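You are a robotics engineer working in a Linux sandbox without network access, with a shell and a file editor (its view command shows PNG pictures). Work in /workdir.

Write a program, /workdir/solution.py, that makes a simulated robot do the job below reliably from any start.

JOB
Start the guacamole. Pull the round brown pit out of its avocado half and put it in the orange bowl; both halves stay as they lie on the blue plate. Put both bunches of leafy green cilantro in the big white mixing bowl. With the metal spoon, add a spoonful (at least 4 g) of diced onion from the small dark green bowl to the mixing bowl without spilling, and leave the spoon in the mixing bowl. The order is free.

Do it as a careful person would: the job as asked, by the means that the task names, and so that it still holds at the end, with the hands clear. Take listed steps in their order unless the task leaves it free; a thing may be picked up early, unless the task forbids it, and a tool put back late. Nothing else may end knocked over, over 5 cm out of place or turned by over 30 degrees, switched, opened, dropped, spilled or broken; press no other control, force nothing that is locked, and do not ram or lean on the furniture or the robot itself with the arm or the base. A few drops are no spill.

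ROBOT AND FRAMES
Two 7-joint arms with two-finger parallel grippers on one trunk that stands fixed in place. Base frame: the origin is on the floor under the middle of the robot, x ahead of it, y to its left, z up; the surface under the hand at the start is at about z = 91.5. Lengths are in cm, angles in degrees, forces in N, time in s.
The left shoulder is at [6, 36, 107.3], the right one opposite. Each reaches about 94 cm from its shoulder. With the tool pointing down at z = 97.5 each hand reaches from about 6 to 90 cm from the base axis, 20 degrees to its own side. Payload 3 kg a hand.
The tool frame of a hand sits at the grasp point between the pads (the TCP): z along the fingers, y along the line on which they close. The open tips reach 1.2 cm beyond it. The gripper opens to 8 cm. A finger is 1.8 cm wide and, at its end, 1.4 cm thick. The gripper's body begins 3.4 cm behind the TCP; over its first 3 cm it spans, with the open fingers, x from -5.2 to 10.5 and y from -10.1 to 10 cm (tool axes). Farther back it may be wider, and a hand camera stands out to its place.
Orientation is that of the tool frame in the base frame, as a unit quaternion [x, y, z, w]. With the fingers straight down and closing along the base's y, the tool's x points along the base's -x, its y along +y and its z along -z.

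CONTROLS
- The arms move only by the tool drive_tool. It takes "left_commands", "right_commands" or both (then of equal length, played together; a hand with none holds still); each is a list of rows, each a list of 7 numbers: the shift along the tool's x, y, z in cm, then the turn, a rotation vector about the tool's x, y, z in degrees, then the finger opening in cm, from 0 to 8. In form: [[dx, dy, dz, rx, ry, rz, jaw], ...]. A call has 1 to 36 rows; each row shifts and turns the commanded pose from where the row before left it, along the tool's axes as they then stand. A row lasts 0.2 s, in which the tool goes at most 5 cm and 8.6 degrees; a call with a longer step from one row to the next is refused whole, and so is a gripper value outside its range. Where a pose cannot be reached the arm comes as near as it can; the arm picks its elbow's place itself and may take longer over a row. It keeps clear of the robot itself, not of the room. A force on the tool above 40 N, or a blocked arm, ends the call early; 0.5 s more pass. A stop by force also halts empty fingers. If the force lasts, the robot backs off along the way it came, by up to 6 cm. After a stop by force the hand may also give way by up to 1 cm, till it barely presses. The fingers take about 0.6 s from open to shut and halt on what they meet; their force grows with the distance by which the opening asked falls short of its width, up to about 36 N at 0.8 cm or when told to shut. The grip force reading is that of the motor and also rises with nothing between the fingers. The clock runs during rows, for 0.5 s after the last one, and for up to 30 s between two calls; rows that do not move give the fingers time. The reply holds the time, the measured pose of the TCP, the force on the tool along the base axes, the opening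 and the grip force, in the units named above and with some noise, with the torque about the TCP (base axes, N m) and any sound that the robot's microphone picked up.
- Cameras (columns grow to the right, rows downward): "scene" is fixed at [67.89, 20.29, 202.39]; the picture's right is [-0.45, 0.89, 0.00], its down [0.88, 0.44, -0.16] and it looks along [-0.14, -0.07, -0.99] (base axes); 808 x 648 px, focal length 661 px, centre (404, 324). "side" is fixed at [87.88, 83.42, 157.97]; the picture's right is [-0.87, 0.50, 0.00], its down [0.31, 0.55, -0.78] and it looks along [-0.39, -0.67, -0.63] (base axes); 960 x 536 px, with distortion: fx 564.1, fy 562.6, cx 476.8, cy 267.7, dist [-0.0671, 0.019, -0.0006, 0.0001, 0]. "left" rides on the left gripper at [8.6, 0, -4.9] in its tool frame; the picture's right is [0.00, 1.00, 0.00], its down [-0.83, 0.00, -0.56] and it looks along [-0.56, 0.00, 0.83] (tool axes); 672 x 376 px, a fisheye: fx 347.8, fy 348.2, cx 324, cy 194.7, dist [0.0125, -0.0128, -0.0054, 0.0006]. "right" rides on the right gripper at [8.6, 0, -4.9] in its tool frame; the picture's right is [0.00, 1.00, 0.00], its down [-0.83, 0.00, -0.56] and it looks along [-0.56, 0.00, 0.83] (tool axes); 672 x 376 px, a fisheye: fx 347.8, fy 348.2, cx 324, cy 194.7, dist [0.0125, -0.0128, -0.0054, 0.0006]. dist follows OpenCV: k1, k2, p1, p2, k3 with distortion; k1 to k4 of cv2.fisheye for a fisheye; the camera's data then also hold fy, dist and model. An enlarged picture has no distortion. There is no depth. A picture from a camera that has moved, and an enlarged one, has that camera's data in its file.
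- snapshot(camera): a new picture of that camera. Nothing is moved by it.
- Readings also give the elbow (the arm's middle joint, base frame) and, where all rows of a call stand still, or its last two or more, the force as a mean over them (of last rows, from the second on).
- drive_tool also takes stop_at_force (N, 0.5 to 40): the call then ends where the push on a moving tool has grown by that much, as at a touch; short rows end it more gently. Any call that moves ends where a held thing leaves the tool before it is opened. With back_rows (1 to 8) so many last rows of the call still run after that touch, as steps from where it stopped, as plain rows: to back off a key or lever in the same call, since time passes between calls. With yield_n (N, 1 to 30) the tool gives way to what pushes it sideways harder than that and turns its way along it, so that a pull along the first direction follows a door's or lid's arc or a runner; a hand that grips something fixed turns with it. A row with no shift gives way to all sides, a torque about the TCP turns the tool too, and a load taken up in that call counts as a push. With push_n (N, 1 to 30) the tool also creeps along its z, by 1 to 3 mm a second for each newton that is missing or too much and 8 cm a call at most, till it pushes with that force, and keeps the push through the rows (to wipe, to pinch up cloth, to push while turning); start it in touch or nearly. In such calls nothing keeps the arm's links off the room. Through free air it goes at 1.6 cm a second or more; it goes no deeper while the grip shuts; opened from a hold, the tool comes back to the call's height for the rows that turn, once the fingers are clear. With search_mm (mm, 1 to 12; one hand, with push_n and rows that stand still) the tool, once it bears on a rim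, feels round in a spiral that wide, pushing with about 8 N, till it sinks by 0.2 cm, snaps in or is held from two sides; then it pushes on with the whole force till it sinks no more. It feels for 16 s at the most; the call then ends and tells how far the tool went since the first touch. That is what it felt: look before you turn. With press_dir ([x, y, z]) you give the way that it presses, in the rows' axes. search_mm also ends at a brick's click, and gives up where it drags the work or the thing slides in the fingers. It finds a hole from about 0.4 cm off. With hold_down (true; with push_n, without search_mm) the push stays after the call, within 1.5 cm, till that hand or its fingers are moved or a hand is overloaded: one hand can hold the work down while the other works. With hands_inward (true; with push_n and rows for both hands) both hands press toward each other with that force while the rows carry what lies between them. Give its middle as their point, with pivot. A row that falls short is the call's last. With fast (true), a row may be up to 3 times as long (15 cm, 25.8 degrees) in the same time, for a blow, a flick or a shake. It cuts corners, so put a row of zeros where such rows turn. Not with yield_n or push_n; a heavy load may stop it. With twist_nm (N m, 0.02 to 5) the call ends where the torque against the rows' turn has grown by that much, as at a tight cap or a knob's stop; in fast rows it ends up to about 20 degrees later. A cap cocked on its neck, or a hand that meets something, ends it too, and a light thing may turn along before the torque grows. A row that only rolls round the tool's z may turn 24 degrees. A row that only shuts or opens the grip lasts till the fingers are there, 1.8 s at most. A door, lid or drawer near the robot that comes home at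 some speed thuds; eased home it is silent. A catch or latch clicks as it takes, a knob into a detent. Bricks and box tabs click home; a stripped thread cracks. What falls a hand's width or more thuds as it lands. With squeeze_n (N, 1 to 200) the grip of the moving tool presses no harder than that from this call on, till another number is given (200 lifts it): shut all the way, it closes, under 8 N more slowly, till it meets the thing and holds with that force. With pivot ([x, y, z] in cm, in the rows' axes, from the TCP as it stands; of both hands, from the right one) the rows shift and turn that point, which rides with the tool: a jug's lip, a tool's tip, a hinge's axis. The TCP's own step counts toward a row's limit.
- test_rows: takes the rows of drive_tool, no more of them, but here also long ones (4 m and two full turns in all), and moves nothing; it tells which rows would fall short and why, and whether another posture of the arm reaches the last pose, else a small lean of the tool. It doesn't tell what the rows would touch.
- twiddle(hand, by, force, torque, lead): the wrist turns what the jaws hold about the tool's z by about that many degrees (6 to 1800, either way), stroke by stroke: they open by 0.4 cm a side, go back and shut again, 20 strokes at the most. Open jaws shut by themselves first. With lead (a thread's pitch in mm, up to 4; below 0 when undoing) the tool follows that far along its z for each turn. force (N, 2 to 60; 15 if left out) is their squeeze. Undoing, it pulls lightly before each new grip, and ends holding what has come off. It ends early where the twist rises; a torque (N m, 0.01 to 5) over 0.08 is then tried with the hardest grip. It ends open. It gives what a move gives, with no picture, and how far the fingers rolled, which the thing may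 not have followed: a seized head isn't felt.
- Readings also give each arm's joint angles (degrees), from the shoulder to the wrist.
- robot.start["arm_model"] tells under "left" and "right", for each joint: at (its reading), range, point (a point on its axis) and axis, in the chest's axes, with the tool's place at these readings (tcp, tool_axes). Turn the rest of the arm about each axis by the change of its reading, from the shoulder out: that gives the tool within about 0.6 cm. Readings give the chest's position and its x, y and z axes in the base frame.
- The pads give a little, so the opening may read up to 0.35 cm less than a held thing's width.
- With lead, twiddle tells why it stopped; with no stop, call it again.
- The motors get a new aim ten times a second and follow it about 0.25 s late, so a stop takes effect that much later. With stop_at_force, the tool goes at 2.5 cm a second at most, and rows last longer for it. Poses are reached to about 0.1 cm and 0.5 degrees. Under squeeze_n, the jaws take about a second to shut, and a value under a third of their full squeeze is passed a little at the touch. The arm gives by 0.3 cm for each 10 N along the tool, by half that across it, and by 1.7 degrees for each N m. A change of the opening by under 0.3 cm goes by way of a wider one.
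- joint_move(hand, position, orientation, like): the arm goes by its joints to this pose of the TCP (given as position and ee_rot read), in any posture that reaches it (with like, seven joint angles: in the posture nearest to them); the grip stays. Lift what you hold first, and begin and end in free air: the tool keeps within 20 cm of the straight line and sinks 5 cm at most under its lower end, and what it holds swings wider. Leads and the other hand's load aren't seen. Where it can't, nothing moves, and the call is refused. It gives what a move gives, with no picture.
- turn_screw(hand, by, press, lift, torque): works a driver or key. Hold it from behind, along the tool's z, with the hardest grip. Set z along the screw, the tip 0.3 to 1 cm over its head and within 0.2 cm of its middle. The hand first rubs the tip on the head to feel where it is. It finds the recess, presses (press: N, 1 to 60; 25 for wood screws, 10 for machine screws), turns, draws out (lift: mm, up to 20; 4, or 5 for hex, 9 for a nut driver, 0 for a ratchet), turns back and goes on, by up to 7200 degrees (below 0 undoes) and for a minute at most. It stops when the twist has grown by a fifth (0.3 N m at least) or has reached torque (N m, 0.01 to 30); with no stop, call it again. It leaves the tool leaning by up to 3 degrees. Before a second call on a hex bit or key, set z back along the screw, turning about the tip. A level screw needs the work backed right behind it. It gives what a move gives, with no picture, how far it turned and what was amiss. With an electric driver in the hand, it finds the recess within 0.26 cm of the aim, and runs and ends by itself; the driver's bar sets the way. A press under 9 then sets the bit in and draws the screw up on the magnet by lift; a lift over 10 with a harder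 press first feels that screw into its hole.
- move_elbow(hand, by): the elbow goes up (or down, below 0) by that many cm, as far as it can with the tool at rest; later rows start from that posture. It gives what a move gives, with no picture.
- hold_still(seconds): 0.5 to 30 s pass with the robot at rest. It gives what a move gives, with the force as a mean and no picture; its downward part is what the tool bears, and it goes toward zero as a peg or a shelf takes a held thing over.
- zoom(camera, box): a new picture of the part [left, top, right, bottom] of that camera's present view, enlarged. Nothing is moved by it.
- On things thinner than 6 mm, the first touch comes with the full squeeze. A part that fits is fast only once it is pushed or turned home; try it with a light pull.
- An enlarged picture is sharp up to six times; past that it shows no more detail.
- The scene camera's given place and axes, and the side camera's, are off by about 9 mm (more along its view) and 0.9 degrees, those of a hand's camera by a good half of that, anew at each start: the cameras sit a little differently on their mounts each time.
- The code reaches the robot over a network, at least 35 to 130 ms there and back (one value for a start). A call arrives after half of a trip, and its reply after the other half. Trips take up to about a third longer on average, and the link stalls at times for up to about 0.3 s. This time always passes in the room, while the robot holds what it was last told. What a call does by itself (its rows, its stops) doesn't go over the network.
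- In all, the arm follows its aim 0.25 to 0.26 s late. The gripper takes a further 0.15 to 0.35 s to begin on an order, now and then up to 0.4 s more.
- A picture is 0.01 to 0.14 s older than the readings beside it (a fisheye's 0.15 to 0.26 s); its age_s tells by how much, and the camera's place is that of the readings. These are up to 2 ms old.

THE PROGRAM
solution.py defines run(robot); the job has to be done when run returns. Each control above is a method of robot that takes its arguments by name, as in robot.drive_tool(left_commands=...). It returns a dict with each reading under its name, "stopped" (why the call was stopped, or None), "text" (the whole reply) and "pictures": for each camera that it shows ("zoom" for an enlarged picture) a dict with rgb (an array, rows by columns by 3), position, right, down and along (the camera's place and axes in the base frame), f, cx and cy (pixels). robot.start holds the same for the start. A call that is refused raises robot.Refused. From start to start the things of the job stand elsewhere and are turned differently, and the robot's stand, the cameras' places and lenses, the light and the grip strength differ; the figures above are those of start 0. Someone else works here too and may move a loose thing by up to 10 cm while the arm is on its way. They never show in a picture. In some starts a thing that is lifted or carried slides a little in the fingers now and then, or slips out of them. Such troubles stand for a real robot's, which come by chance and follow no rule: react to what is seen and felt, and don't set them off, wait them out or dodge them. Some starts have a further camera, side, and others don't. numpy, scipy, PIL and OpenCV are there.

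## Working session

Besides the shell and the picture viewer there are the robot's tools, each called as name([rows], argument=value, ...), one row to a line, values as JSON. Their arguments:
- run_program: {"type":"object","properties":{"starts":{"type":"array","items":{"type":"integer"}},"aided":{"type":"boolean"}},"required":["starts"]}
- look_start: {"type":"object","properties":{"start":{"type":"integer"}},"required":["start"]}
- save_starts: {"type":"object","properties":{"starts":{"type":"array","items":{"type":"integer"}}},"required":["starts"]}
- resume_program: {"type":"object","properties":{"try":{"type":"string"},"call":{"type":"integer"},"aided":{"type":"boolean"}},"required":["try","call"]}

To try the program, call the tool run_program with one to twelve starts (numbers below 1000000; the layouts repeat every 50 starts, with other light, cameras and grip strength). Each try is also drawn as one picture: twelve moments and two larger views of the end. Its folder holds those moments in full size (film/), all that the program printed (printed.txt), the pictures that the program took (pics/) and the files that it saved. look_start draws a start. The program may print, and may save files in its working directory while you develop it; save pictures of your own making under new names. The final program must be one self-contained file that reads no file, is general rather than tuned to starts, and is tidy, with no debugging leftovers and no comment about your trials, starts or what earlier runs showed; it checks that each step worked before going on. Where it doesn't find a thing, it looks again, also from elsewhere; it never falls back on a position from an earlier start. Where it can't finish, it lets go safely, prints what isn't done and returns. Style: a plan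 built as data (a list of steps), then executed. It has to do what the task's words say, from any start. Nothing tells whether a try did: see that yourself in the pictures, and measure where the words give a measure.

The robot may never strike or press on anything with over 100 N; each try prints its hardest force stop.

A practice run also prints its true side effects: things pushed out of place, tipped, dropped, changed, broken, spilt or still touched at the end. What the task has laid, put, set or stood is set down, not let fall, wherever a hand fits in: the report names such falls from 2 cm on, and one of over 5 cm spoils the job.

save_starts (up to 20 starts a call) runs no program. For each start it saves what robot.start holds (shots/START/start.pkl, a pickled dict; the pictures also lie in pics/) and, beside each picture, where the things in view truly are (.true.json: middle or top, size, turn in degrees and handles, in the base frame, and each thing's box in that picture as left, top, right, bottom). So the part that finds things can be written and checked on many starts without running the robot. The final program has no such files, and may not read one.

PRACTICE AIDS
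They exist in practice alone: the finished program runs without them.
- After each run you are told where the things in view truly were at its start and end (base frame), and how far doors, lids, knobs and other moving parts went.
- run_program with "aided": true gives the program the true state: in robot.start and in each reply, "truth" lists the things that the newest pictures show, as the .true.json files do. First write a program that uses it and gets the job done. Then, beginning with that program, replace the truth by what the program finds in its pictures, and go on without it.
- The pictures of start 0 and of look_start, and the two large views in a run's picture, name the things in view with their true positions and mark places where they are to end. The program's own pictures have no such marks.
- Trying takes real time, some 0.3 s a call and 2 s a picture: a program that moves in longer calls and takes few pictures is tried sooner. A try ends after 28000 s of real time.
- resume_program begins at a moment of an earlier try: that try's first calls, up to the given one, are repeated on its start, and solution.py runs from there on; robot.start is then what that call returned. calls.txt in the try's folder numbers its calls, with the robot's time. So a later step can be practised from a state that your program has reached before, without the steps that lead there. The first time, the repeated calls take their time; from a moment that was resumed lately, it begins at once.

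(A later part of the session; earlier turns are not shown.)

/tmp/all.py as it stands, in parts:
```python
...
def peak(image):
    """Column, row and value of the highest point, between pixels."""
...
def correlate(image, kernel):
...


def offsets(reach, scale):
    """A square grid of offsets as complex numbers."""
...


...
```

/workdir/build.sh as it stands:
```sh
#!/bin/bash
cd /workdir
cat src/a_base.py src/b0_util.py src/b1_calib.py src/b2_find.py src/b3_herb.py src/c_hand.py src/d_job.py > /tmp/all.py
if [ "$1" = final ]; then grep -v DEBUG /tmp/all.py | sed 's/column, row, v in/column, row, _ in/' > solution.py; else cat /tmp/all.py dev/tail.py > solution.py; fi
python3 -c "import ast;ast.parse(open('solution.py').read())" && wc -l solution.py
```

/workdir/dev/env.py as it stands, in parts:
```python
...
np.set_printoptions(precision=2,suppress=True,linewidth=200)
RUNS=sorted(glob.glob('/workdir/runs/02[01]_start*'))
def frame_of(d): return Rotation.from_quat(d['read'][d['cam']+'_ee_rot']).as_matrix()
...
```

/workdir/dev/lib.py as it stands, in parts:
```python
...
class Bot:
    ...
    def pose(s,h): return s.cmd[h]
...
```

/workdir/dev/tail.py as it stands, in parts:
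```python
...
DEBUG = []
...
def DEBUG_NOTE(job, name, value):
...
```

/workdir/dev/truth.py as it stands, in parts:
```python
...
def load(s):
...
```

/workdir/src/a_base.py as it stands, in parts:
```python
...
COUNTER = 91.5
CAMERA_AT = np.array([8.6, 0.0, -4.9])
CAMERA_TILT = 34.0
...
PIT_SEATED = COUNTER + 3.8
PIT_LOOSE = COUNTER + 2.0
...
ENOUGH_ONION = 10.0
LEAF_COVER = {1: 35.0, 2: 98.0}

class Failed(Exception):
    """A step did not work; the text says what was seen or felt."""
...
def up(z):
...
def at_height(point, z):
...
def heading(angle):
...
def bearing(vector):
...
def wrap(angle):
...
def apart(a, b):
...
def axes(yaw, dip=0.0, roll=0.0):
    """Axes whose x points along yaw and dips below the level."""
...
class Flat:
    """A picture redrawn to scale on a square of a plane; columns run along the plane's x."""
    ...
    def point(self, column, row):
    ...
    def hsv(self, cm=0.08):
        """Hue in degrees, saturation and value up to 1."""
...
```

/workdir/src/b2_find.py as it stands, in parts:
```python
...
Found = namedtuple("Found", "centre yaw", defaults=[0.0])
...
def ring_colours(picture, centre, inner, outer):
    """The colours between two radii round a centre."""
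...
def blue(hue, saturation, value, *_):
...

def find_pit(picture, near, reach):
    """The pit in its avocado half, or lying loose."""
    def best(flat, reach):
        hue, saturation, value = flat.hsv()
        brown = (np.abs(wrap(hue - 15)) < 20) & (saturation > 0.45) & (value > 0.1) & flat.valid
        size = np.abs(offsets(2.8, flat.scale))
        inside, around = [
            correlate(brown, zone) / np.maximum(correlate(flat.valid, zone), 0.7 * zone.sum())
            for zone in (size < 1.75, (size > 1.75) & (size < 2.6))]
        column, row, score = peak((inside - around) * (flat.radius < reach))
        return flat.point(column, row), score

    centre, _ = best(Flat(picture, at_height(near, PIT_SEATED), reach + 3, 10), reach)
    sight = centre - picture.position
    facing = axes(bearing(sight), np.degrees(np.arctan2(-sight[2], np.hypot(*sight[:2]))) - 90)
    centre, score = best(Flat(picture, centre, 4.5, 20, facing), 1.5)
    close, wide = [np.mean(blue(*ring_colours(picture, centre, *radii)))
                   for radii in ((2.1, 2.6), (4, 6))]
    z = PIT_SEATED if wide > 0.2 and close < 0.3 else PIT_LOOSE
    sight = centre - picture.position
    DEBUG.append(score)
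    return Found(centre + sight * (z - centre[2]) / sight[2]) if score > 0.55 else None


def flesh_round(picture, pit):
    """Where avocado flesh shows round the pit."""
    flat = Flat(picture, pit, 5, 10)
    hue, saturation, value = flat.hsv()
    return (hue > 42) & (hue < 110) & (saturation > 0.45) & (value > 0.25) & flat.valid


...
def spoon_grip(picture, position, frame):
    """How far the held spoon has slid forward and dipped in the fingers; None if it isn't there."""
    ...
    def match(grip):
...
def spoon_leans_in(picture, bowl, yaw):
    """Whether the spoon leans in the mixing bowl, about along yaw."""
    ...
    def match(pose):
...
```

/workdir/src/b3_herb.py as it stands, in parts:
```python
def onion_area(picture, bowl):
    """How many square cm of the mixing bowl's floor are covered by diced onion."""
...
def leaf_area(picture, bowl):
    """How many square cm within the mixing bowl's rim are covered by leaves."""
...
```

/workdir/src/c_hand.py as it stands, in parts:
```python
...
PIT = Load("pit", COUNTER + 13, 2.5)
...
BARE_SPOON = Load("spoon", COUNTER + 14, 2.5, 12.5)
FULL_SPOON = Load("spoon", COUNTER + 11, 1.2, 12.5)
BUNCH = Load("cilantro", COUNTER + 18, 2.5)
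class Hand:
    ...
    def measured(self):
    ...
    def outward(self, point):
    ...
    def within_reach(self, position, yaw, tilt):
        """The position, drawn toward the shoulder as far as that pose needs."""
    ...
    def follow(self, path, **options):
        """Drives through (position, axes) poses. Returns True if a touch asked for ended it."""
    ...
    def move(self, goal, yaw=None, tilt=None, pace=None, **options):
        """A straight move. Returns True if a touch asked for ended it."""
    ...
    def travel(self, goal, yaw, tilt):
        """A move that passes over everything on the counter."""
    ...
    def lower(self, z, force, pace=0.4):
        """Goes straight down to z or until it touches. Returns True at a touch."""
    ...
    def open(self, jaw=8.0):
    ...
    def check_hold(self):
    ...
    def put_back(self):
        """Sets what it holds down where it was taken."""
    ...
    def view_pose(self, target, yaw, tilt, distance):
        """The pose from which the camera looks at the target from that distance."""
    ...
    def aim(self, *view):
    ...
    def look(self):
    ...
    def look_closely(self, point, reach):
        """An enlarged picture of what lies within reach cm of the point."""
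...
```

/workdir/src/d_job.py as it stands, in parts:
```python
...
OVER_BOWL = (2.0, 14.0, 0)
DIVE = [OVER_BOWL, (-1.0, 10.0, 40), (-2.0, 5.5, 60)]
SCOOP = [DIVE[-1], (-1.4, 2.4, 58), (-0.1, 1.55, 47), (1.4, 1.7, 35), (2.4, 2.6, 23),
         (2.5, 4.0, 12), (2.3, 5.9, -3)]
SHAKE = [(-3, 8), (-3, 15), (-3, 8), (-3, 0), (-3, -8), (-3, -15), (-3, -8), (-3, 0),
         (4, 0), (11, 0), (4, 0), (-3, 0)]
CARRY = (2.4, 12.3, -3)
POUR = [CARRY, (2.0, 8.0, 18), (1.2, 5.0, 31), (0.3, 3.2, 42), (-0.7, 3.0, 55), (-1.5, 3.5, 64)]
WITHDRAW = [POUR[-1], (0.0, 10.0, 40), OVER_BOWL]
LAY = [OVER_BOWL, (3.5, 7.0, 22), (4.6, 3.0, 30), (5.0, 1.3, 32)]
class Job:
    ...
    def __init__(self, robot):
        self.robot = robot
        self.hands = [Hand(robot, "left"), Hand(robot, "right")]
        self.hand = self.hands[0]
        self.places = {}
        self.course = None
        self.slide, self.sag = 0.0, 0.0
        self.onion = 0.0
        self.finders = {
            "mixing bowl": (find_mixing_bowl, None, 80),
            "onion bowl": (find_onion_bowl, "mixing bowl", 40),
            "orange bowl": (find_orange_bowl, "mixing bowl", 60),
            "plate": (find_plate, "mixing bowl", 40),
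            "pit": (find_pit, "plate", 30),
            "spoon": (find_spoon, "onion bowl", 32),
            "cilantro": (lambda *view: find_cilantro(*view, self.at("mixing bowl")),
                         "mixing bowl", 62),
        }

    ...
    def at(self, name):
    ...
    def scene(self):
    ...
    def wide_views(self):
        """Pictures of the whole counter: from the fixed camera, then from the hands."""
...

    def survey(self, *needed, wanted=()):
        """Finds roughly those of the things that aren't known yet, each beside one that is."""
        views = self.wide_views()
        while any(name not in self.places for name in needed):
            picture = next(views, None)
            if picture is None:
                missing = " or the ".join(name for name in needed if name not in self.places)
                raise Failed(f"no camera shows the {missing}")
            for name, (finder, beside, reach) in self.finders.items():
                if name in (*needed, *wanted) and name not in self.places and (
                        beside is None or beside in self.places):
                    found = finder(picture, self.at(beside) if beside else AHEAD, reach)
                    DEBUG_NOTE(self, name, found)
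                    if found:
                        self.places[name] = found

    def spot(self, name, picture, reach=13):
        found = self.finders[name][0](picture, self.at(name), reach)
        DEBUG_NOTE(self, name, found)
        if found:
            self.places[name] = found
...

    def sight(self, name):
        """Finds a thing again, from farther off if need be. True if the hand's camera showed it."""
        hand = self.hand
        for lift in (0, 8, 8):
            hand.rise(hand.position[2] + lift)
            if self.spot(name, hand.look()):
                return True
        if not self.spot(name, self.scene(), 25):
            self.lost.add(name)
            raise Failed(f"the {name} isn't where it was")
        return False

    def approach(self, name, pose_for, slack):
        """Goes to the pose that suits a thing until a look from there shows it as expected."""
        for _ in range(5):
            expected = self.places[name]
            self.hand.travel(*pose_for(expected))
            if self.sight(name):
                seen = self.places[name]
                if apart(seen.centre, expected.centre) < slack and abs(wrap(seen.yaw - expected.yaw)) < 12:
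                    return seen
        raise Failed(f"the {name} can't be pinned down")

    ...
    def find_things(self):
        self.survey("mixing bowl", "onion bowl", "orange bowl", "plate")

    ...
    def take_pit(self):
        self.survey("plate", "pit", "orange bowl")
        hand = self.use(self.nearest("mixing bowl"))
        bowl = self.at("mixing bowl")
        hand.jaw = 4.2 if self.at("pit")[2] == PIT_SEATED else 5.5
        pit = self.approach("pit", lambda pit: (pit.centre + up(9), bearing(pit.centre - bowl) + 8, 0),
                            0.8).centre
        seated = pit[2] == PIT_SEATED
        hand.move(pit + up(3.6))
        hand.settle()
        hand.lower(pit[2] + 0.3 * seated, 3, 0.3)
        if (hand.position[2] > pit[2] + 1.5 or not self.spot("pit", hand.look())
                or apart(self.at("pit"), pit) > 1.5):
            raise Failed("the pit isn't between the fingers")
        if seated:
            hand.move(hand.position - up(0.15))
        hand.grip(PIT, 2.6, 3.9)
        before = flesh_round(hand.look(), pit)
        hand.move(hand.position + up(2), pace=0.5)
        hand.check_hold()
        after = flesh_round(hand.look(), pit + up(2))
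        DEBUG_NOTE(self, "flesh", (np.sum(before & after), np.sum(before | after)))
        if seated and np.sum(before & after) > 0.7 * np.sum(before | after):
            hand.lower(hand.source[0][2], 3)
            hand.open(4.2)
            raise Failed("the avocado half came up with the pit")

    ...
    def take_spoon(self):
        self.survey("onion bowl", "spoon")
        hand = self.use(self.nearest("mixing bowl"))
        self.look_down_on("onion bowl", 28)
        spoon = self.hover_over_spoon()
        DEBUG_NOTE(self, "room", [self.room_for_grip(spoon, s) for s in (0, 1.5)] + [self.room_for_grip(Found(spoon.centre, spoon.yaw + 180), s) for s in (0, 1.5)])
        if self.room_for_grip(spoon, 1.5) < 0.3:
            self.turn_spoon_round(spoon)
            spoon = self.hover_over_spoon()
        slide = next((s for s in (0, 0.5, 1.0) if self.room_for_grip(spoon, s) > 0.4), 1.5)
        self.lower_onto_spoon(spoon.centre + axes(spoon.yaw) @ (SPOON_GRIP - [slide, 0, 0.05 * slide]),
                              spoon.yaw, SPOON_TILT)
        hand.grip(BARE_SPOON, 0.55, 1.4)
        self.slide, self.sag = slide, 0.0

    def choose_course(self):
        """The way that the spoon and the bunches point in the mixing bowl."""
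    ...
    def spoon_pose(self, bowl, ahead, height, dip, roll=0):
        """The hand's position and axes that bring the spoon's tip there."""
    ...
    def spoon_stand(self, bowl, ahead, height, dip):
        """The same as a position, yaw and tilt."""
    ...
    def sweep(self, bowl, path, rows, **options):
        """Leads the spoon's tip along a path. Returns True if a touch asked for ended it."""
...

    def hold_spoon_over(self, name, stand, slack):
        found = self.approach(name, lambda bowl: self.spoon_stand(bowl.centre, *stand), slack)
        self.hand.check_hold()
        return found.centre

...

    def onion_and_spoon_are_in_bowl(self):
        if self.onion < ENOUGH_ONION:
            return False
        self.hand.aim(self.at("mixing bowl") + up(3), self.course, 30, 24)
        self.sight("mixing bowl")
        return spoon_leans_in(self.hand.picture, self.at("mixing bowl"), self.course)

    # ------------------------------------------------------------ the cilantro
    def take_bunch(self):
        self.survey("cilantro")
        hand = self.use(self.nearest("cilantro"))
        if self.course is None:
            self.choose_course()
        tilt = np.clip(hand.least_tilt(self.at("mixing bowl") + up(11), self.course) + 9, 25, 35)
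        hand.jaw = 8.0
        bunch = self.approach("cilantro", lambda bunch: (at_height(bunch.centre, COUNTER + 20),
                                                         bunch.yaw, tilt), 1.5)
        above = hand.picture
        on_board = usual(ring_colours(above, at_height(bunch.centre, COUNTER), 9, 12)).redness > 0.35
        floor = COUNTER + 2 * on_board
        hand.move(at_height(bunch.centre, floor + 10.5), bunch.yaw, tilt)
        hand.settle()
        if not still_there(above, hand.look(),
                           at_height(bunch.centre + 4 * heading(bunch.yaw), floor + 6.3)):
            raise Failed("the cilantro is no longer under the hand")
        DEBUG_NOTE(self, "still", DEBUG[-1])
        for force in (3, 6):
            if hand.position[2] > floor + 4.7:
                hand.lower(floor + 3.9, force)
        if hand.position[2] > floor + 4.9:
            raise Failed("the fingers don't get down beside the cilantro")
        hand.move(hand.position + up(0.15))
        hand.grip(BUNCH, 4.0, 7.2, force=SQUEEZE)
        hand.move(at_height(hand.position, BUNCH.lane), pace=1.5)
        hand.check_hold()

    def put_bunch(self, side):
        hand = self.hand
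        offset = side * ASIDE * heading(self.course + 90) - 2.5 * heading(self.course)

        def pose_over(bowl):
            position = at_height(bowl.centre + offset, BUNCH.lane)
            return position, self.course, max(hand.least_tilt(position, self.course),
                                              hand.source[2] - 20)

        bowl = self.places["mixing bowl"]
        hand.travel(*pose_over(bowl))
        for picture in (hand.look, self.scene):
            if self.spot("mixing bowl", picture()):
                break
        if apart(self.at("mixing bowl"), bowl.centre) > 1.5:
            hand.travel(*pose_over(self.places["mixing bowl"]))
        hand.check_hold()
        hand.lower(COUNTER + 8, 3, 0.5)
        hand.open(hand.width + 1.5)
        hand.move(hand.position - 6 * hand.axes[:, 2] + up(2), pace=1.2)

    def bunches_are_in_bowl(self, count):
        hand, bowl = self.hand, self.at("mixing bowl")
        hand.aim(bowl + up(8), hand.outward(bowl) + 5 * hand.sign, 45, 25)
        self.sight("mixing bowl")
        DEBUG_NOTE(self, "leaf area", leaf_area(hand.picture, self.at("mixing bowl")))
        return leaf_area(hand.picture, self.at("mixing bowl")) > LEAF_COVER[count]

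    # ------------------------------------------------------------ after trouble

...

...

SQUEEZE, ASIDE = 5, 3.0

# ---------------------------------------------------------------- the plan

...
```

```bash
cd /workdir; python3 - <<'EOF'
def sub(path, old, new, count=1):
    s=open(path).read()
    assert s.count(old)>=1, (path, old)
    open(path,'w').write(s.replace(old,new) if count==0 else s.replace(old,new,count))
def between(path,a,b,new):
    s=open(path).read(); i=s.index(a); j=s.index(b,i); open(path,'w').write(s[:i]+new+s[j:])
H='src/c_hand.py'; J='src/d_job.py'; F='src/b2_find.py'
between(F,'def find_pit(','def flesh_round','''def brown_disc(flat, reach):
    """The place most like the pit, and how like it is."""
    hue, saturation, value = flat.hsv()
    brown = (np.abs(wrap(hue - 15)) < 20) & (saturation > 0.45) & (value > 0.1) & flat.valid
    size = np.abs(offsets(2.8, flat.scale))
    inside, around = [
        correlate(brown, zone) / np.maximum(correlate(flat.valid, zone), 0.7 * zone.sum())
        for zone in (size < 1.75, (size > 1.75) & (size < 2.6))]
    column, row, score = peak((inside - around) * (flat.radius < reach))
    return flat.point(column, row), score


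def pit_in_line(picture, point):
    """A point on the line of sight to the pit, if the pit shows about at that point."""
    sight = point - picture.position
    facing = axes(bearing(sight), np.degrees(np.arctan2(-sight[2], np.hypot(*sight[:2]))) - 90)
    centre, score = brown_disc(Flat(picture, point, 4.5, 20, facing), 1.3)
    DEBUG.append(score)
    return centre if score > 0.55 else None


def find_pit(picture, near, reach):
    """The pit in its avocado half, or lying loose."""
    flat = Flat(picture, at_height(near, PIT_SEATED), reach + 3, 10)
    centre = pit_in_line(picture, brown_disc(flat, reach)[0])
    if centre is None:
        return None
    close, wide = [np.mean(blue(*ring_colours(picture, centre, *radii)))
                   for radii in ((2.1, 2.6), (4, 6))]
    z = PIT_SEATED if wide > 0.2 and close < 0.3 else PIT_LOOSE
    sight = centre - picture.position
    return Found(centre + sight * (z - centre[2]) / sight[2])


''')
sub(J,'''        self.places = {}
''','''        self.places, self.known = {}, set()
''')
between(J,'    def survey(self','    def sight(self','''    def survey(self, *needed, wanted=()):
        """Finds roughly those of the things whose place isn't known, each beside another."""
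        views = self.wide_views()
        while not self.known.issuperset(needed):
            picture = next(views, None)
            if picture is None:
                raise Failed(f"no camera shows the {' or the '.join(set(needed) - self.known)}")
            for name, (_, beside, reach) in self.finders.items():
                if name in {*needed, *wanted} - self.known and beside in (None, *self.places):
                    self.spot(name, picture, self.at(beside) if beside else AHEAD, reach)

    def spot(self, name, picture, near, reach):
        found = self.finders[name][0](picture, near, reach)
        DEBUG_NOTE(self, name, found)
        if found:
            self.places[name] = found
            self.known.add(name)
        return found

''')
sub(J,'''            if self.spot(name, hand.look()):
                return True
        if not self.spot(name, self.scene(), 25):
            self.lost.add(name)
''','''            if self.spot(name, hand.look(), self.at(name), 13):
                return True
        if not self.spot(name, self.scene(), self.at(name), 25):
            self.known.discard(name)
''')
sub(J,'''        for _ in range(5):
            expected''','''        self.survey(name)
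        for _ in range(5):
            expected''')
sub(J,'''self.survey("mixing bowl", "onion bowl", "orange bowl", "plate")''','''self.survey("mixing bowl", "onion bowl", "orange bowl", wanted=self.finders)''')
sub(J,'''self.survey("plate", "pit", "orange bowl")''','''self.survey("plate", "pit")''')
sub(J,'''        if (hand.position[2] > pit[2] + 1.5 or not self.spot("pit", hand.look())
                or apart(self.at("pit"), pit) > 1.5):
''','''        if hand.position[2] > pit[2] + 1.5 or pit_in_line(hand.look(), pit) is None:
''')
sub(J,'''        hand.grip(PIT, 2.6, 3.9)
''','''        hand.grip(PIT, 2.6, 3.9)
        self.known.discard("pit")
''')
sub(J,'''self.survey("onion bowl", "spoon")''','''self.survey("spoon")''')
sub(J,'''        self.slide, self.sag = slide, 0.0
''','''        self.known.discard("spoon")
        self.slide, self.sag = slide, 0.0
''')
between(J,'    def hold_spoon_over','    def onion_and_spoon_are_in_bowl','''    def hold_spoon_over(self, name, stand, aside=0.0):
        """Holds the spoon at a stand over a bowl, or beside it for a free view; gives the bowl's place."""
        def pose_for(bowl):
            poses = [self.spoon_stand(bowl.centre + side * heading(self.course + 90), *stand)
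                     for side in (aside, -aside)]
            return min(poses, key=lambda pose: abs(apart(pose[0], self.hand.shoulder) - 50))

        bowl = self.approach(name, pose_for, 3.5).centre
        self.hand.check_hold()
        return bowl

    def measure_grip(self):
        """Sees against the white of the mixing bowl how the spoon sits in the fingers."""
        bowl = self.hold_spoon_over("mixing bowl", OVER_BOWL)
        grip = spoon_grip(self.hand.picture, *self.hand.measured())
        DEBUG_NOTE(self, "grip", grip)
        if grip is None or not -2.5 < grip[0] < 3 or abs(grip[1]) > 25:
            self.hand.put_back()
            raise Failed("the spoon doesn't sit right in the fingers")
        if abs(grip[0] - self.slide) > 0.6 or abs(grip[1] - self.sag) > 5:
            self.slide, self.sag = grip
        return bowl

    def scoop(self):
        """Takes a spoonful and shakes off, over the bowl, what lies loose. False if it is hindered."""
        hand = self.hand
        bowl = self.hold_spoon_over("onion bowl", PAST_BOWL, 7.5)
        if self.sweep(bowl, DIVE, 10, stop_at_force=6) or self.sweep(bowl, SCOOP, 28, stop_at_force=6):
            hand.move(*self.spoon_stand(bowl, -1.0, 7.0, 58), pace=0.8)
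            return False
        hand.follow([self.spoon_pose(bowl, *SCOOP[-1][:2], dip, roll) for dip, roll in SHAKE])
        hand.load = FULL_SPOON
        hand.move(*self.spoon_stand(bowl, *CARRY))
        return True

    def pour(self):
        hand = self.hand
        bowl = self.hold_spoon_over("mixing bowl", CARRY)
        position, yaw, tilt = self.spoon_stand(bowl, *POUR[-1])
        spot = bowl + np.clip(hand.within_reach(position, yaw, tilt) - position, -3.2, 3.2)
        if self.sweep(spot, POUR, 22, stop_at_force=6):
            hand.move(*self.spoon_stand(spot, -1.0, 6.0, 60), pace=0.8)
        hand.load = BARE_SPOON
        self.sweep(spot, WITHDRAW, 10)

    def measure_onion(self):
        bowl = self.hold_spoon_over("mixing bowl", PAST_BOWL, 8)
        self.onion = onion_area(self.hand.look_closely(bowl + up(1), 7.5), bowl)
        DEBUG_NOTE(self, "onion area", self.onion)

    def add_onion(self):
        hand = self.hand
        for _ in range(5):
            if self.onion >= ENOUGH_ONION:
                return
            self.measure_grip()
            if hand.width < hand.source[3] - 0.09 or abs(self.sag) > 12:
                hand.put_back()
                raise Failed("the spoon is sliding out of the fingers")
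            if self.scoop():
                self.pour()
                self.measure_onion()
        if self.onion < ENOUGH_ONION:
            raise Failed("too little onion has reached the mixing bowl")

    def leave_spoon(self):
        hand = self.hand
        self.sweep(self.measure_grip(), LAY, 18, stop_at_force=3)
        if hand.position[2] > COUNTER + 11:
            raise Failed("the spoon touched something above the bowl's floor")
        hand.open(2.2)
        hand.move(hand.position + up(5), pace=1)

''')
sub(J,'''        self.hand.aim(self.at("mixing bowl") + up(3), self.course, 30, 24)
        self.sight("mixing bowl")
        return spoon_leans_in(self.hand.picture, self.at("mixing bowl"), self.course)
''','''        hand = self.hand
        bowl = self.approach("mixing bowl", lambda bowl: hand.view_pose(
            bowl.centre + up(3), self.course, 30, 24), 4).centre
        return spoon_leans_in(hand.picture, bowl, self.course)
''')
sub(J,'''        hand.grip(BARE_SPOON, 0.55, 1.4)
''','''        hand.grip(BARE_SPOON, 0.55, 1.4)
        self.choose_course()
''')
sub(J,'''        hand.move(at_height(hand.position, BUNCH.lane), pace=1.5)
''','''        self.known.discard("cilantro")
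        hand.move(at_height(hand.position, BUNCH.lane), pace=1.5)
''')
between(J,'        bowl = self.places["mixing bowl"]\n        hand.travel(*pose_over','        hand.check_hold()\n        hand.lower(COUNTER + 8','''        hand.travel(*pose_over(self.approach("mixing bowl", pose_over, 2)))
''')
between(J,'    def bunches_are_in_bowl','    # ------------------------------------------------------------ after','''    def bunches_are_in_bowl(self, count):
        hand = self.hand
        bowl = self.approach("mixing bowl", lambda bowl: hand.view_pose(
            bowl.centre + up(8), hand.outward(bowl.centre) + 5 * hand.sign, 45, 25), 4).centre
        DEBUG_NOTE(self, "leaf area", leaf_area(hand.picture, bowl))
        return leaf_area(hand.picture, bowl) > LEAF_COVER[count]

''')
sub(J,'''DIVE = [''','''PAST_BOWL = (7.5, 14.0, 0)
DIVE = [''')
sub(J,'''SQUEEZE, ASIDE = 5, 3.0

''','')
sub('src/a_base.py','LEAF_COVER =','SQUEEZE, ASIDE = 5, 3.0\nLEAF_COVER =')
sub('src/a_base.py','CAMERA_AT =','AHEAD = np.array([60.0, 0.0, COUNTER])\nCAMERA_AT =')
EOF
cat > dev/sum.py <<'EOF'
import sys,re,glob
# compact view of a run's log: python3 dev/sum.py RUN_DIR [regex] [width]
pat=sys.argv[2] if len(sys.argv)>2 else '.'; w=int(sys.argv[3]) if len(sys.argv)>3 else 170
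for r in sorted(glob.glob('/workdir/runs/'+sys.argv[1])):
    print('==',r.split('/')[-1])
    last=''
    for l in open(r+'/log.txt'):
        m=re.match(r'#(\d+) (v\d+)',l)
        if m: last=m.group(2); continue
        l=re.sub(r'np\.(float|int)\d+','',l); l=l.replace('Found(centre=array','').replace('array','').replace('    NOTE',' '+last)
        l=re.sub(r'stopped in row (\d+) \(\w+ hand\): the force on the tool changed.*',r'TOUCH',l)
        l=re.sub(r'(\d\.\d\d)\d+',r'\1',l); l=re.sub(r' +',' ',l); l=l.replace('[ ','[').replace('(','').replace(')','').rstrip()
        if re.search(pat,l): print(l[:w])
EOF
./build.sh
```

```text
1280 solution.py
```

run_program(starts=[1,4,6,13], aided=true)

```text
start 1: the program ran to its end; ended at 290 s after 138 calls; force stops 0; side effects: none; picture: runs/023_start1/film.png
truly, at the start (base frame, cm): avocado pit middle [72.0, 35.2, 95.3], turned 180.0 degrees; serving bowl middle [44.5, 38.6, 94.3], turned 139.0 degrees; cilantro bunch middle [64.8, -26.5, 96.7], turned 180.0 degrees; mixing bowl middle [72.0, 14.5, 96.3], turned 180.0 degrees; cilantro bunch middle [64.1, -32.1, 97.3], turned 180.0 degrees; spoon middle [42.2, 13.0, 92.4], turned -84.0 degrees; onion prep bowl middle [54.5, 12.0, 94.0], turned 180.0 degrees; cutting board middle [67.3, -24.0, 92.5], turned -179.0 degrees; lime half middle [60.4, -37.8, 94.8], turned -140.0 degrees; red onion middle [77.5, -19.7, 96.8], turned -160.0 degrees; lime half middle [66.8, -38.4, 94.8], turned 180.0 degrees; pepper shaker middle [78.6, -30.3, 98.0], turned -95.0 degrees; salt shaker middle [75.6, -36.2, 98.0], turned -95.0 degrees; unpitted avocado flesh middle [70.8, 35.0, 93.6], turned -172.0 degrees; avocado skin middle [70.8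, 35.0, 93.5], turned -172.0 degrees; pitted avocado flesh middle [70.9, 43.0, 93.6], turned 12.0 degrees
truly, at the end (base frame, cm): avocado pit middle [44.6, 38.5, 94.1], turned 180.0 degrees; serving bowl middle [44.5, 38.6, 94.3], turned 139.0 degrees; cilantro bunch middle [67.3, 15.7, 97.1], turned -138.0 degrees; mixing bowl middle [72.0, 14.5, 96.3], turned 180.0 degrees; cilantro bunch middle [71.3, 10.4, 100.3], turned -167.0 degrees; spoon middle [71.3, 13.0, 96.5], turned 35.0 degrees; onion prep bowl middle [54.5, 12.0, 94.0], turned 180.0 degrees; lime half middle [60.4, -37.8, 94.8], turned -140.0 degrees; avocado middle [50.0, 75.0, 94.7], turned 180.0 degrees
truly, parts that move: dishwasher power button slides from 0 (shut) to 2 (open) mm: -0 at the start, -0 to -0 on the way, -0 at the end; dishwasher start button slides from 0 (shut) to 2 (open) mm: -0 at the start, -0 to -0 on the way, -0 at the end; kettle switch turns from 0 (shut) to 14 (open) degrees: 0 at the start, 0 to 0 on the way, 0 at the end; kettle lid turns from 0 (shut) to 82 (open) degrees: -0 at the start, -0 to -0 on the way, -0 at the end
Every step is done and checked.

start 4: the program ran to its end; ended at 293 s after 143 calls; force stops 0; side effects: none; picture: runs/023_start4/film.png
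truly, at the start (base frame, cm): avocado pit middle [77.0, 30.2, 95.3], turned 180.0 degrees; serving bowl middle [52.3, 40.2, 94.3], turned 21.0 degrees; cilantro bunch middle [69.8, -31.5, 96.7], turned 180.0 degrees; mixing bowl middle [77.0, 9.5, 96.3], turned 180.0 degrees; cilantro bunch middle [69.1, -37.1, 97.3], turned 180.0 degrees; spoon middle [49.0, 13.0, 92.4], turned -90.0 degrees; onion prep bowl middle [58.5, 7.4, 94.0], turned -92.0 degrees; unpitted avocado flesh middle [75.8, 30.0, 93.6], turned -172.0 degrees; avocado skin middle [75.8, 30.0, 93.5], turned -172.0 degrees; pitted avocado flesh middle [75.9, 38.0, 93.6], turned 12.0 degrees; avocado skin middle [75.9, 38.0, 93.5], turned 12.0 degrees; blue plate middle [76.0, 34.0, 92.5], turned 180.0 degrees; cutting board middle [72.3, -29.0, 92.5], turned -179.0 degrees
truly, at the end (base frame, cm): avocado pit middle [52.3, 39.8, 94.1], turned 179.0 degrees; serving bowl middle [52.3, 40.2, 94.3], turned 21.0 degrees; cilantro bunch middle [72.2, 11.8, 97.3], turned -149.0 degrees; mixing bowl middle [77.0, 9.5, 96.3], turned 180.0 degrees; cilantro bunch middle [78.7, 5.6, 100.3], turned -141.0 degrees; spoon middle [74.0, 6.5, 97.7], turned 30.0 degrees; onion prep bowl middle [58.5, 7.4, 94.0], turned -92.0 degrees; avocado middle [55.0, 70.0, 94.7], turned 180.0 degrees; lime half middle [65.4, -42.8, 94.8], turned -140.0 degrees
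truly, parts that move: dishwasher power button slides from 0 (shut) to 2 (open) mm: -0 at the start, -0 to -0 on the way, -0 at the end; dishwasher start button slides from 0 (shut) to 2 (open) mm: -0 at the start, -0 to -0 on the way, -0 at the end; cutlery drawer slides from 0 (shut) to 360 (open) mm: 0 at the start, 0 to 0 on the way, 0 at the end; kettle switch turns from 0 (shut) to 14 (open) degrees: 0 at the start, 0 to 0 on the way, 0 at the end; kettle lid turns from 0 (shut) to 82 (open) degrees: -0 at the start, -0 to -0 on the way, -0 at the end
Every step is done and checked.

start 6: the program ran to its end; ended at 311 s after 150 calls; force stops 0; side effects: none; picture: runs/023_start6/film.png
truly, at the start (base frame, cm): avocado pit middle [72.0, 35.2, 95.3], turned 180.0 degrees; serving bowl middle [50.0, 38.0, 94.3], turned -180.0 degrees; cilantro bunch middle [64.8, -26.5, 96.7], turned -180.0 degrees; mixing bowl middle [72.0, 14.5, 96.3], turned -180.0 degrees; cilantro bunch middle [64.1, -32.1, 97.3], turned 180.0 degrees; spoon middle [40.3, 10.3, 92.4], turned -119.0 degrees; onion prep bowl middle [54.5, 12.0, 94.0], turned -180.0 degrees
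truly, at the end (base frame, cm): avocado pit middle [50.2, 38.1, 94.1], turned -180.0 degrees; serving bowl middle [50.0, 38.0, 94.3], turned 180.0 degrees; cilantro bunch middle [66.9, 15.8, 97.3], turned -137.0 degrees; mixing bowl middle [72.0, 14.5, 96.3], turned 180.0 degrees; cilantro bunch middle [74.0, 11.4, 100.3], turned -135.0 degrees; spoon middle [69.7, 11.7, 97.5], turned 38.0 degrees; onion prep bowl middle [54.5, 12.0, 94.0], turned -180.0 degrees; lime half middle [60.4, -37.8, 94.8], turned -140.0 degrees; avocado middle [50.0, 75.0, 94.7], turned 180.0 degrees
truly, parts that move: dishwasher power button slides from 0 (shut) to 2 (open) mm: -0 at the start, -0 to -0 on the way, -0 at the end; dishwasher start button slides from 0 (shut) to 2 (open) mm: -0 at the start, -0 to -0 on the way, -0 at the end; kettle switch turns from 0 (shut) to 14 (open) degrees: 0 at the start, 0 to 0 on the way, 0 at the end; kettle lid turns from 0 (shut) to 82 (open) degrees: -0 at the start, -0 to -0 on the way, -0 at the end
Every step is done and checked.

start 13: the program ran to its end; ended at 361 s after 162 calls; force stops 0; side effects: cilantro bunch was let fall 4 cm into its place; picture: runs/023_start13/film.png
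truly, at the start (base frame, cm): avocado pit middle [75.8, -26.0, 95.3], turned 135.0 degrees; serving bowl middle [63.0, -2.1, 94.3], turned -26.0 degrees; cilantro bunch middle [27.1, -64.6, 96.7], turned 135.0 degrees; mixing bowl middle [61.2, -40.7, 96.3], turned 135.0 degrees; cilantro bunch middle [22.6, -68.0, 97.3], turned 135.0 degrees; spoon middle [41.6, -16.4, 92.4], turned -108.0 degrees; onion prep bowl middle [47.0, -30.1, 94.0], turned 135.0 degrees; red onion middle [40.9, -68.7, 96.8], turned 155.0 degrees; cutting board middle [30.7, -64.6, 92.5], turned 136.0 degrees
truly, at the end (base frame, cm): avocado pit middle [63.0, -2.2, 94.1], turned 158.0 degrees; serving bowl middle [63.0, -2.1, 94.3], turned -26.0 degrees; cilantro bunch middle [63.7, -36.0, 97.3], turned 118.0 degrees; mixing bowl middle [61.2, -40.7, 96.3], turned 135.0 degrees; cilantro bunch middle [57.6, -41.9, 100.3], turned 121.0 degrees; spoon middle [58.7, -37.9, 97.6], turned -64.0 degrees; onion prep bowl middle [47.0, -30.1, 94.0], turned 135.0 degrees; red onion middle [40.9, -68.7, 96.8], turned 155.0 degrees; cutting board middle [30.7, -64.6, 92.5], turned 136.0 degrees; pepper shaker middle [34.2, -77.0, 98.0], turned -140.0 degrees; kettle lid middle [67.4, -69.4, 111.0], turned to -0.0 degrees (shut 0.0, open 82.0); kettle switch middle [59.7, -61.4, 95.3], turned to 0.0 degrees (shut 0.0, open 14.0); lime half middle [15.7, -69.1, 94.8], turned 175.0 degrees; salt shaker middle [27.9, -79.1, 98.0], turned -140.0 degrees; lime half middle [20.0, -74.4, 94.8], turned 135.0 degrees
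truly, parts that move: kettle lid turns from 0 (shut) to 82 (open) degrees: -0 at the start, -0 to -0 on the way, -0 at the end; kettle switch turns from 0 (shut) to 14 (open) degrees: 0 at the start, 0 to 0 on the way, 0 at the end; dishwasher power button slides from 0 (shut) to 2 (open) mm: -0 at the start, -0 to -0 on the way, -0 at the end; dishwasher start button slides from 0 (shut) to 2 (open) mm: -0 at the start, -0 to -0 on the way, -0 at the end
Trouble with the second bunch of cilantro in the mixing bowl: the right hand stopped in row 7 (right hand): the held thing left the tool; the commanded pose is now the measured one.
Trouble with the second bunch of cilantro in the mixing bowl: the cilantro is no longer in the fingers.
Every step is done and checked.
```

```bash
cd /workdir; python3 dev/sum.py '023_*' 'area|grip \[|lower<put_bunch|raise_elbow|None|leave_spoon.*TOUCH' 150; python3 dev/sum.py 023_start13 'take_bunch|put_bunch' 150 | tail -42
```

```text
== 023_start1
 v16 grip [0.08 0. ] [[0.08, 0. , 0. ], 0.75]
 v20 onion area 14.04 []
 v21 grip [0.06 -0.2 ] [[0.06, -0.2 , 0.02], 0.76]
 v29 mixing bowl None []
 v30 mixing bowl None []
 v31 mixing bowl None []
#113 226.3 move<lower<put_bunch [68.68 15.16 101.57] w 4.9 F [-0.4, -0.5, -1.0] [27 47 21 62 -18 59 -171] TOUCH
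 v34 leaf area 61.14 []
#133 276.2 move<lower<put_bunch [71.92 10.44 102.43] w 5.14 F [0.2, 0.1, -0.7] [45 46 -16 63 15 59 -189] TOUCH
 v39 leaf area 139.31 []
== 023_start13
 v15 grip [-0.23 -0.96] [[-0.23, -0.96, -0.09], 0.56]
 v18 mixing bowl None []
 v20 onion area 7.36 []
 v21 grip [-0.27 -1.37] [[-0.27, -1.37, -0.13], 0.58]
 v24 mixing bowl None []
 v26 onion area 10.49 []
 v27 grip [-0.27 2.65] [[-0.27, 2.65, -0.08], 0.60]
#112 243.7 raise_elbow<travel<approach<put_bunch [27.69 -62.16 110.1 ] w 4.88 F [0.3, 0.5, -0.2] [-31 -59 -22 167 -23 46 -172]
 v32 mixing bowl None []
#118 257.6 move<lower<put_bunch [62.03 -37.23 102.7 ] w 4.79 F [-0.4, -0.2, -0.5] [-11 4 11 121 -6 53 -112] TOUCH
 v34 leaf area 63.53 []
 v39 leaf area 62.20 []
#157 346.9 move<lower<put_bunch [56.98 -39.63 102.5 ] w 5.89 F [-0.2, -0.9, 0.0] [7 -4 -10 132 -7 50 -114] TOUCH
 v44 leaf area 141.84 []
== 023_start4
 v16 grip [-0.33 7.12] [[-0.33, 7.12, -0.06], 0.67]
 v20 onion area 15.35 []
 v21 grip [-0.86 9.74] [[-0.86, 9.74, -0.07], 0.66]
 v29 mixing bowl None []
 v30 mixing bowl None []
 v31 mixing bowl None []
#115 227.3 move<lower<put_bunch [73.6 10.68 101.25] w 4.86 F [0.0, 0.7, -0.6] [24 47 17 63 -16 54 -170] TOUCH
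 v34 leaf area 62.34 []
#138 279.3 move<lower<put_bunch [76.48 5.41 102.25] w 5.64 F [-0.3, -0.1, -0.6] [34 45 -5 63 5 55 -184] TOUCH
 v40 leaf area 137.28 []
== 023_start6
 v17 grip [-0.08 0.8 ] [[-0.08, 0.8 , -0.04], 0.70]
 v21 onion area 13.73 []
 v22 grip [-0.04 2.5 ] [[-0.04, 2.5 , -0.02], 0.72]
#123 245.1 move<lower<put_bunch [68.32 15.1 101.6 ] w 4.94 F [0.4, 0.6, 0.2] [33 46 10 62 -9 60 -175] TOUCH
 v32 leaf area 56.62 []
#145 297.0 move<lower<put_bunch [71.97 10.59 102.44] w 5.75 F [0.2, 0.0, 0.4] [56 50 -36 61 32 63 -196] TOUCH
 v38 leaf area 135.92 []
#99 215.2 travel<approach<take_bunch [23.39 -69.35 111.74] w 7.98 F [0.1, 0.8, 0.1] [-99 -46 24 153 44 65 99]
#101 223.7 travel<approach<take_bunch [26.8 -63.77 111.69] w 7.98 F [0.5, 0.7, 0.3] [-51 -43 8 154 -21 64 -97]
#102 227.1 travel<approach<take_bunch [27.79 -62.1 111.77] w 7.98 F [0.2, 0.2, 0.5] [-26 -61 -24 164 -27 50 -168]
#104 229.1 move<take_bunch [28.21 -62.01 104.31] w 7.98 F [0.5, -0.5, 0.6] [-29 -54 -28 172 -33 36 -166]
#105 230.0 settle<take_bunch [27.98 -62.12 103.96] w 7.98 F [-0.1, -0.7, 0.2] [-29 -54 -29 173 -33 36 -167]
#107 234.7 move<lower<take_bunch [27.82 -62.12 97.92] w 7.98 F [1.2, -0.3, -0.2] [-15 -52 -54 174 -66 34 -148]
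#108 235.5 move<take_bunch [27.81 -62.07 98.1 ] w 7.98 F [-0.3, -0.6, -0.4] [-15 -53 -54 174 -65 34 -149]
#109 238.8 grip<take_bunch [27.79 -62.08 98.13] w 4.88 F [0.5, 0.8, 0.5] [-15 -53 -54 174 -65 34 -149]
#110 239.6 grip<take_bunch [27.79 -62.08 98.13] w 4.88 F [-0.2, -0.8, -0.1] [-15 -53 -53 174 -65 34 -149]
#111 242.4 move<take_bunch [27.67 -62.12 110.13] w 4.88 F [0.8, 0.7, -1.3] [-11 -68 -38 164 -46 57 -156]
#112 243.7 raise_elbow<travel<approach<put_bunch [27.69 -62.16 110.1 ] w 4.88 F [0.3, 0.5, -0.2] [-31 -59 -22 167 -23 46 -172]
#113 248.8 travel<approach<put_bunch [62.98 -37.2 109.92] w 4.88 F [0.5, 0.2, -0.7] [-12 2 12 113 -5 64 -114]
#115 250.9 move<rise<sight<approach<put_bunch [63.01 -37.26 118.05] w 4.88 F [0.0, -0.2, -1.2] [-11 0 11 103 -5 75 -115]
#117 253.5 travel<put_bunch [62.01 -37.1 109.95] w 4.88 F [0.3, 0.4, -0.7] [-11 0 11 115 -5 63 -114]
#118 257.6 move<lower<put_bunch [62.03 -37.23 102.7 ] w 4.79 F [-0.4, -0.2, -0.5] [-11 4 11 121 -6 53 -112] TOUCH
#119 258.4 open<put_bunch [62.01 -37.32 102.73] w 6.27 F [0.1, 0.9, -0.7] [-11 4 11 121 -6 53 -112]
#120 261.0 move<put_bunch [61.83 -36.62 110.86] w 6.27 F [1.5, -0.5, 0.1] [-10 -1 11 114 -5 64 -114]
#123 270.9 travel<park<wide_views<survey<take_bunch [34.97 -47.96 126.31] w 6.27 F [-0.2, 1.8, -0.1] [-51 -45 17 128 12 96 -37]
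#125 280.2 travel<approach<take_bunch [23.54 -67.92 111.61] w 7.96 F [-0.4, -0.4, 0.2] [-29 -58 -33 161 -34 50 -166]
#127 282.2 move<take_bunch [22.22 -67.8 104.11] w 7.96 F [-0.5, -0.2, 0.4] [-33 -53 -39 169 -42 38 -164]
#128 283.1 settle<take_bunch [22.18 -67.91 104.04] w 7.96 F [0.1, 0.6, 0.4] [-33 -53 -39 169 -42 37 -164]
#130 287.8 move<lower<take_bunch [22.09 -67.99 97.38] w 7.96 F [0.4, 0.8, 0.6] [-35 -39 -45 173 -51 20 -160]
#131 288.6 move<take_bunch [22.12 -68.08 97.6 ] w 7.96 F [-0.1, 0.3, 0.1] [-35 -40 -45 172 -51 21 -160]
#132 290.5 grip<take_bunch [22.12 -68.09 97.58] w 6.21 F [0.6, -0.1, -0.3] [-35 -39 -44 172 -51 21 -160]
#133 291.3 grip<take_bunch [22.12 -68.09 97.58] w 6.14 F [1.0, -0.5, -0.4] [-35 -39 -44 172 -51 21 -160]
#134 293.2 move<take_bunch [22.1 -68.08 103.28] w 5.68 F [-0.5, -0.1, 0.7] [-34 -51 -39 170 -43 35 -163] stopped in row 7 right hand: the held thing l
#136 300.0 travel<approach<put_bunch [57.24 -40.03 109.28] w 0.0 F [-0.3, -0.1, 0.6] [-2 -8 -1 125 -5 61 -117]
#138 301.3 travel<put_bunch [56.84 -39.07 109.24] w 0.0 F [0.4, -0.2, -0.6] [-2 -9 0 126 -5 61 -116]
#142 312.4 travel<park<wide_views<survey<take_bunch [34.95 -47.89 126.14] w 1.49 F [0.6, 0.6, 0.1] [-42 -44 12 129 8 95 -33]
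#144 321.7 travel<approach<take_bunch [23.08 -68.14 111.37] w 8.01 F [-0.2, -0.3, -0.2] [-23 -61 -38 160 -42 54 -160]
#146 323.6 move<take_bunch [21.68 -68.39 103.9 ] w 8.01 F [0.4, 0.2, -0.7] [-28 -56 -46 168 -51 42 -158]
#147 324.6 settle<take_bunch [21.56 -68.31 103.99] w 8.01 F [-0.4, 0.5, -0.5] [-28 -57 -45 168 -51 42 -158]
#149 329.2 move<lower<take_bunch [21.59 -68.37 97.51] w 8.01 F [-0.1, 0.0, 0.4] [-29 -44 -53 171 -62 26 -153]
#150 330.0 move<take_bunch [21.6 -68.36 97.7 ] w 8.01 F [0.4, 0.3, -0.8] [-29 -44 -53 171 -62 26 -153]
#151 332.2 grip<take_bunch [21.6 -68.37 97.71] w 6.02 F [-0.5, -0.2, 0.1] [-29 -44 -53 171 -62 26 -153]
#152 333.4 grip<take_bunch [21.64 -68.35 97.7 ] w 5.95 F [-0.7, 0.5, 0.7] [-29 -44 -53 171 -62 26 -153]
#153 336.2 move<take_bunch [21.59 -68.4 109.63] w 5.95 F [0.4, -0.3, -0.9] [-26 -62 -40 163 -44 52 -160]
#154 341.6 travel<approach<put_bunch [57.42 -40.18 109.38] w 5.95 F [-0.6, -0.3, -0.4] [7 -8 -10 125 -7 61 -115]
#156 342.9 travel<put_bunch [56.75 -39.5 109.36] w 5.95 F [0.0, 0.4, -0.1] [8 -9 -10 126 -7 61 -114]
#157 346.9 move<lower<put_bunch [56.98 -39.63 102.5 ] w 5.89 F [-0.2, -0.9, 0.0] [7 -4 -10 132 -7 50 -114] TOUCH
#158 348.5 open<put_bunch [56.92 -39.55 102.47] w 7.42 F [0.2, -0.3, -0.2] [8 -4 -10 132 -7 50 -114]
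#159 351.1 move<put_bunch [56.58 -39.2 110.51] w 7.42 F [-0.2, 0.2, -0.3] [8 -10 -9 125 -7 62 -114]
```

View /workdir/runs/023_start13/film.png

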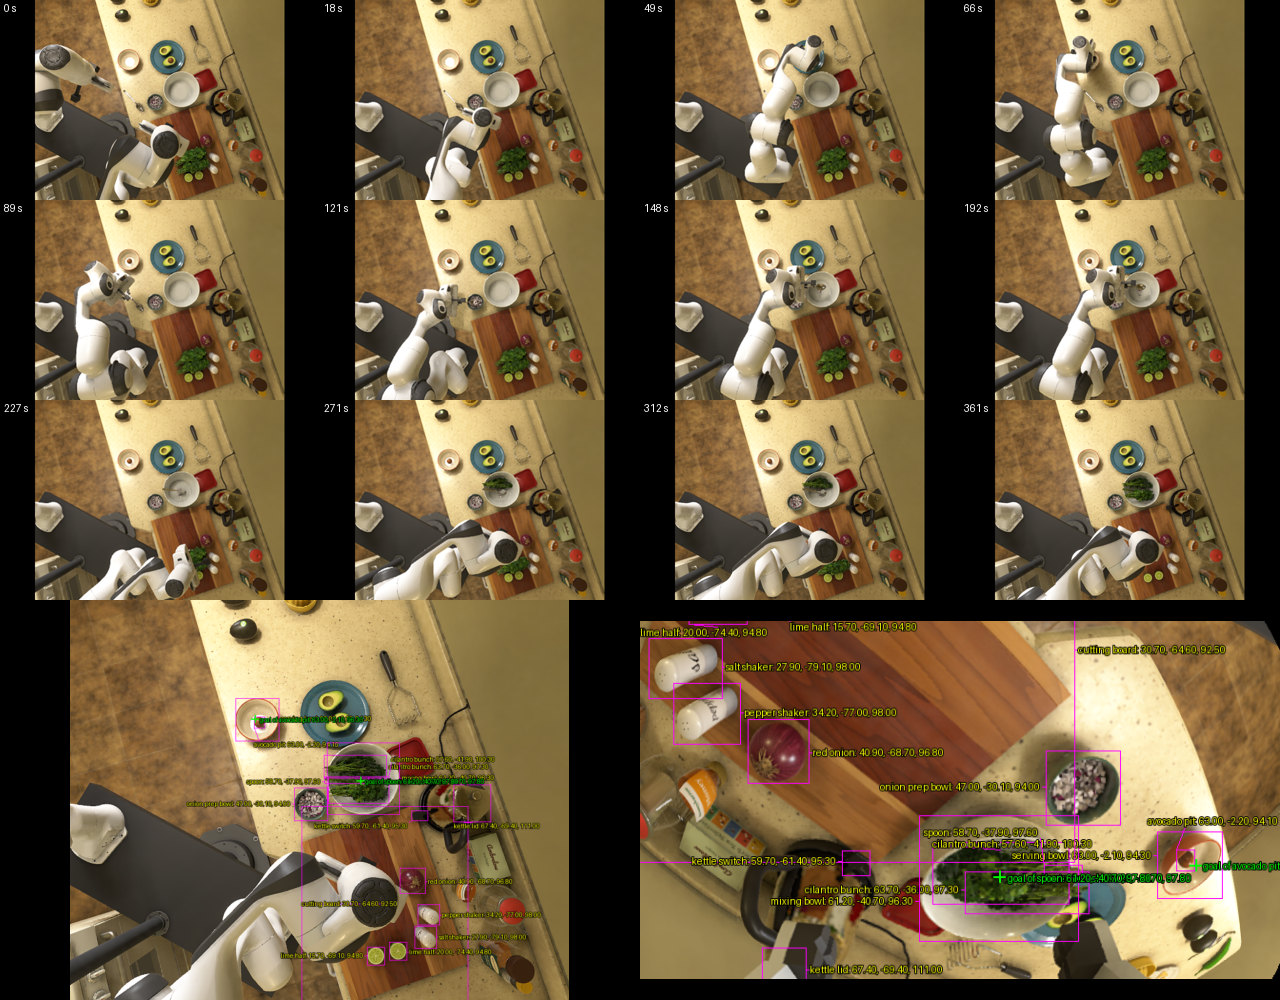

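```bash
cd /workdir; python3 - <<'EOF'
import json
d=json.load(open('shots/0/pics/000_scene.true.json'))
print([k for k in d]); 
for k in d:
    if k!='things': print(k,d[k])
for t in d['things']:
    if any(w in t['name'] for w in('cilantro','mixing','spoon','goal','onion')): print(t)
EOF
ls runs/023_start13/film; python3 dev/pk.py 2 672 runs/023_start1/v34* runs/023_start1/v39* runs/023_start4/v34* runs/023_start4/v40*  runs/023_start1/v29* runs/023_start1/v30*
```

```text
['time_s', 'things']
time_s 0.0
{'name': 'cilantro bunch', 'centre': [69.8, -21.5, 96.7], 'size': [20.8, 7.4, 6.3], 'yaw': 180.0, 'tilt': 0, 'foot_top_z': [93.5, 99.8], 'box': [131, 266, 204, 391]}
{'name': 'mixing bowl', 'centre': [77.0, 19.5, 96.3], 'size': [22.0, 22.0, 9.6], 'yaw': 180.0, 'tilt': 0, 'foot_top_z': [91.5, 101.1], 'box': [300, 410, 445, 560]}
{'name': 'cilantro bunch', 'centre': [69.1, -27.1, 97.3], 'size': [20.2, 5.6, 7.5], 'yaw': 180.0, 'tilt': 0, 'foot_top_z': [93.5, 101.0], 'box': [99, 248, 182, 368]}
{'name': 'spoon', 'centre': [42.7, 15.9, 92.4], 'size': [18.9, 3.9, 1.8], 'yaw': -93.0, 'tilt': 0, 'foot_top_z': [91.5, 93.3], 'handles': [[42.8, 18.5, 92.3]], 'box': [400, 257, 497, 317]}
{'name': 'onion prep bowl', 'centre': [59.5, 17.0, 94.0], 'size': [10.4, 10.1, 5.1], 'yaw': 180.0, 'tilt': 0, 'foot_top_z': [91.5, 96.6], 'box': [378, 344, 442, 408]}
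{'name': 'red onion', 'centre': [82.5, -14.7, 96.8], 'size': [7.5, 7.5, 6.5], 'yaw': -160.0, 'tilt': 0, 'foot_top_z': [93.5, 100.0], 'box': [143, 390, 193, 437]}
00_0s.png
01_18s.png
02_49s.png
03_66s.png
04_89s.png
05_121s.png
06_148s.png
07_192s.png
08_227s.png
09_271s.png
10_312s.png
11_361s.png
```

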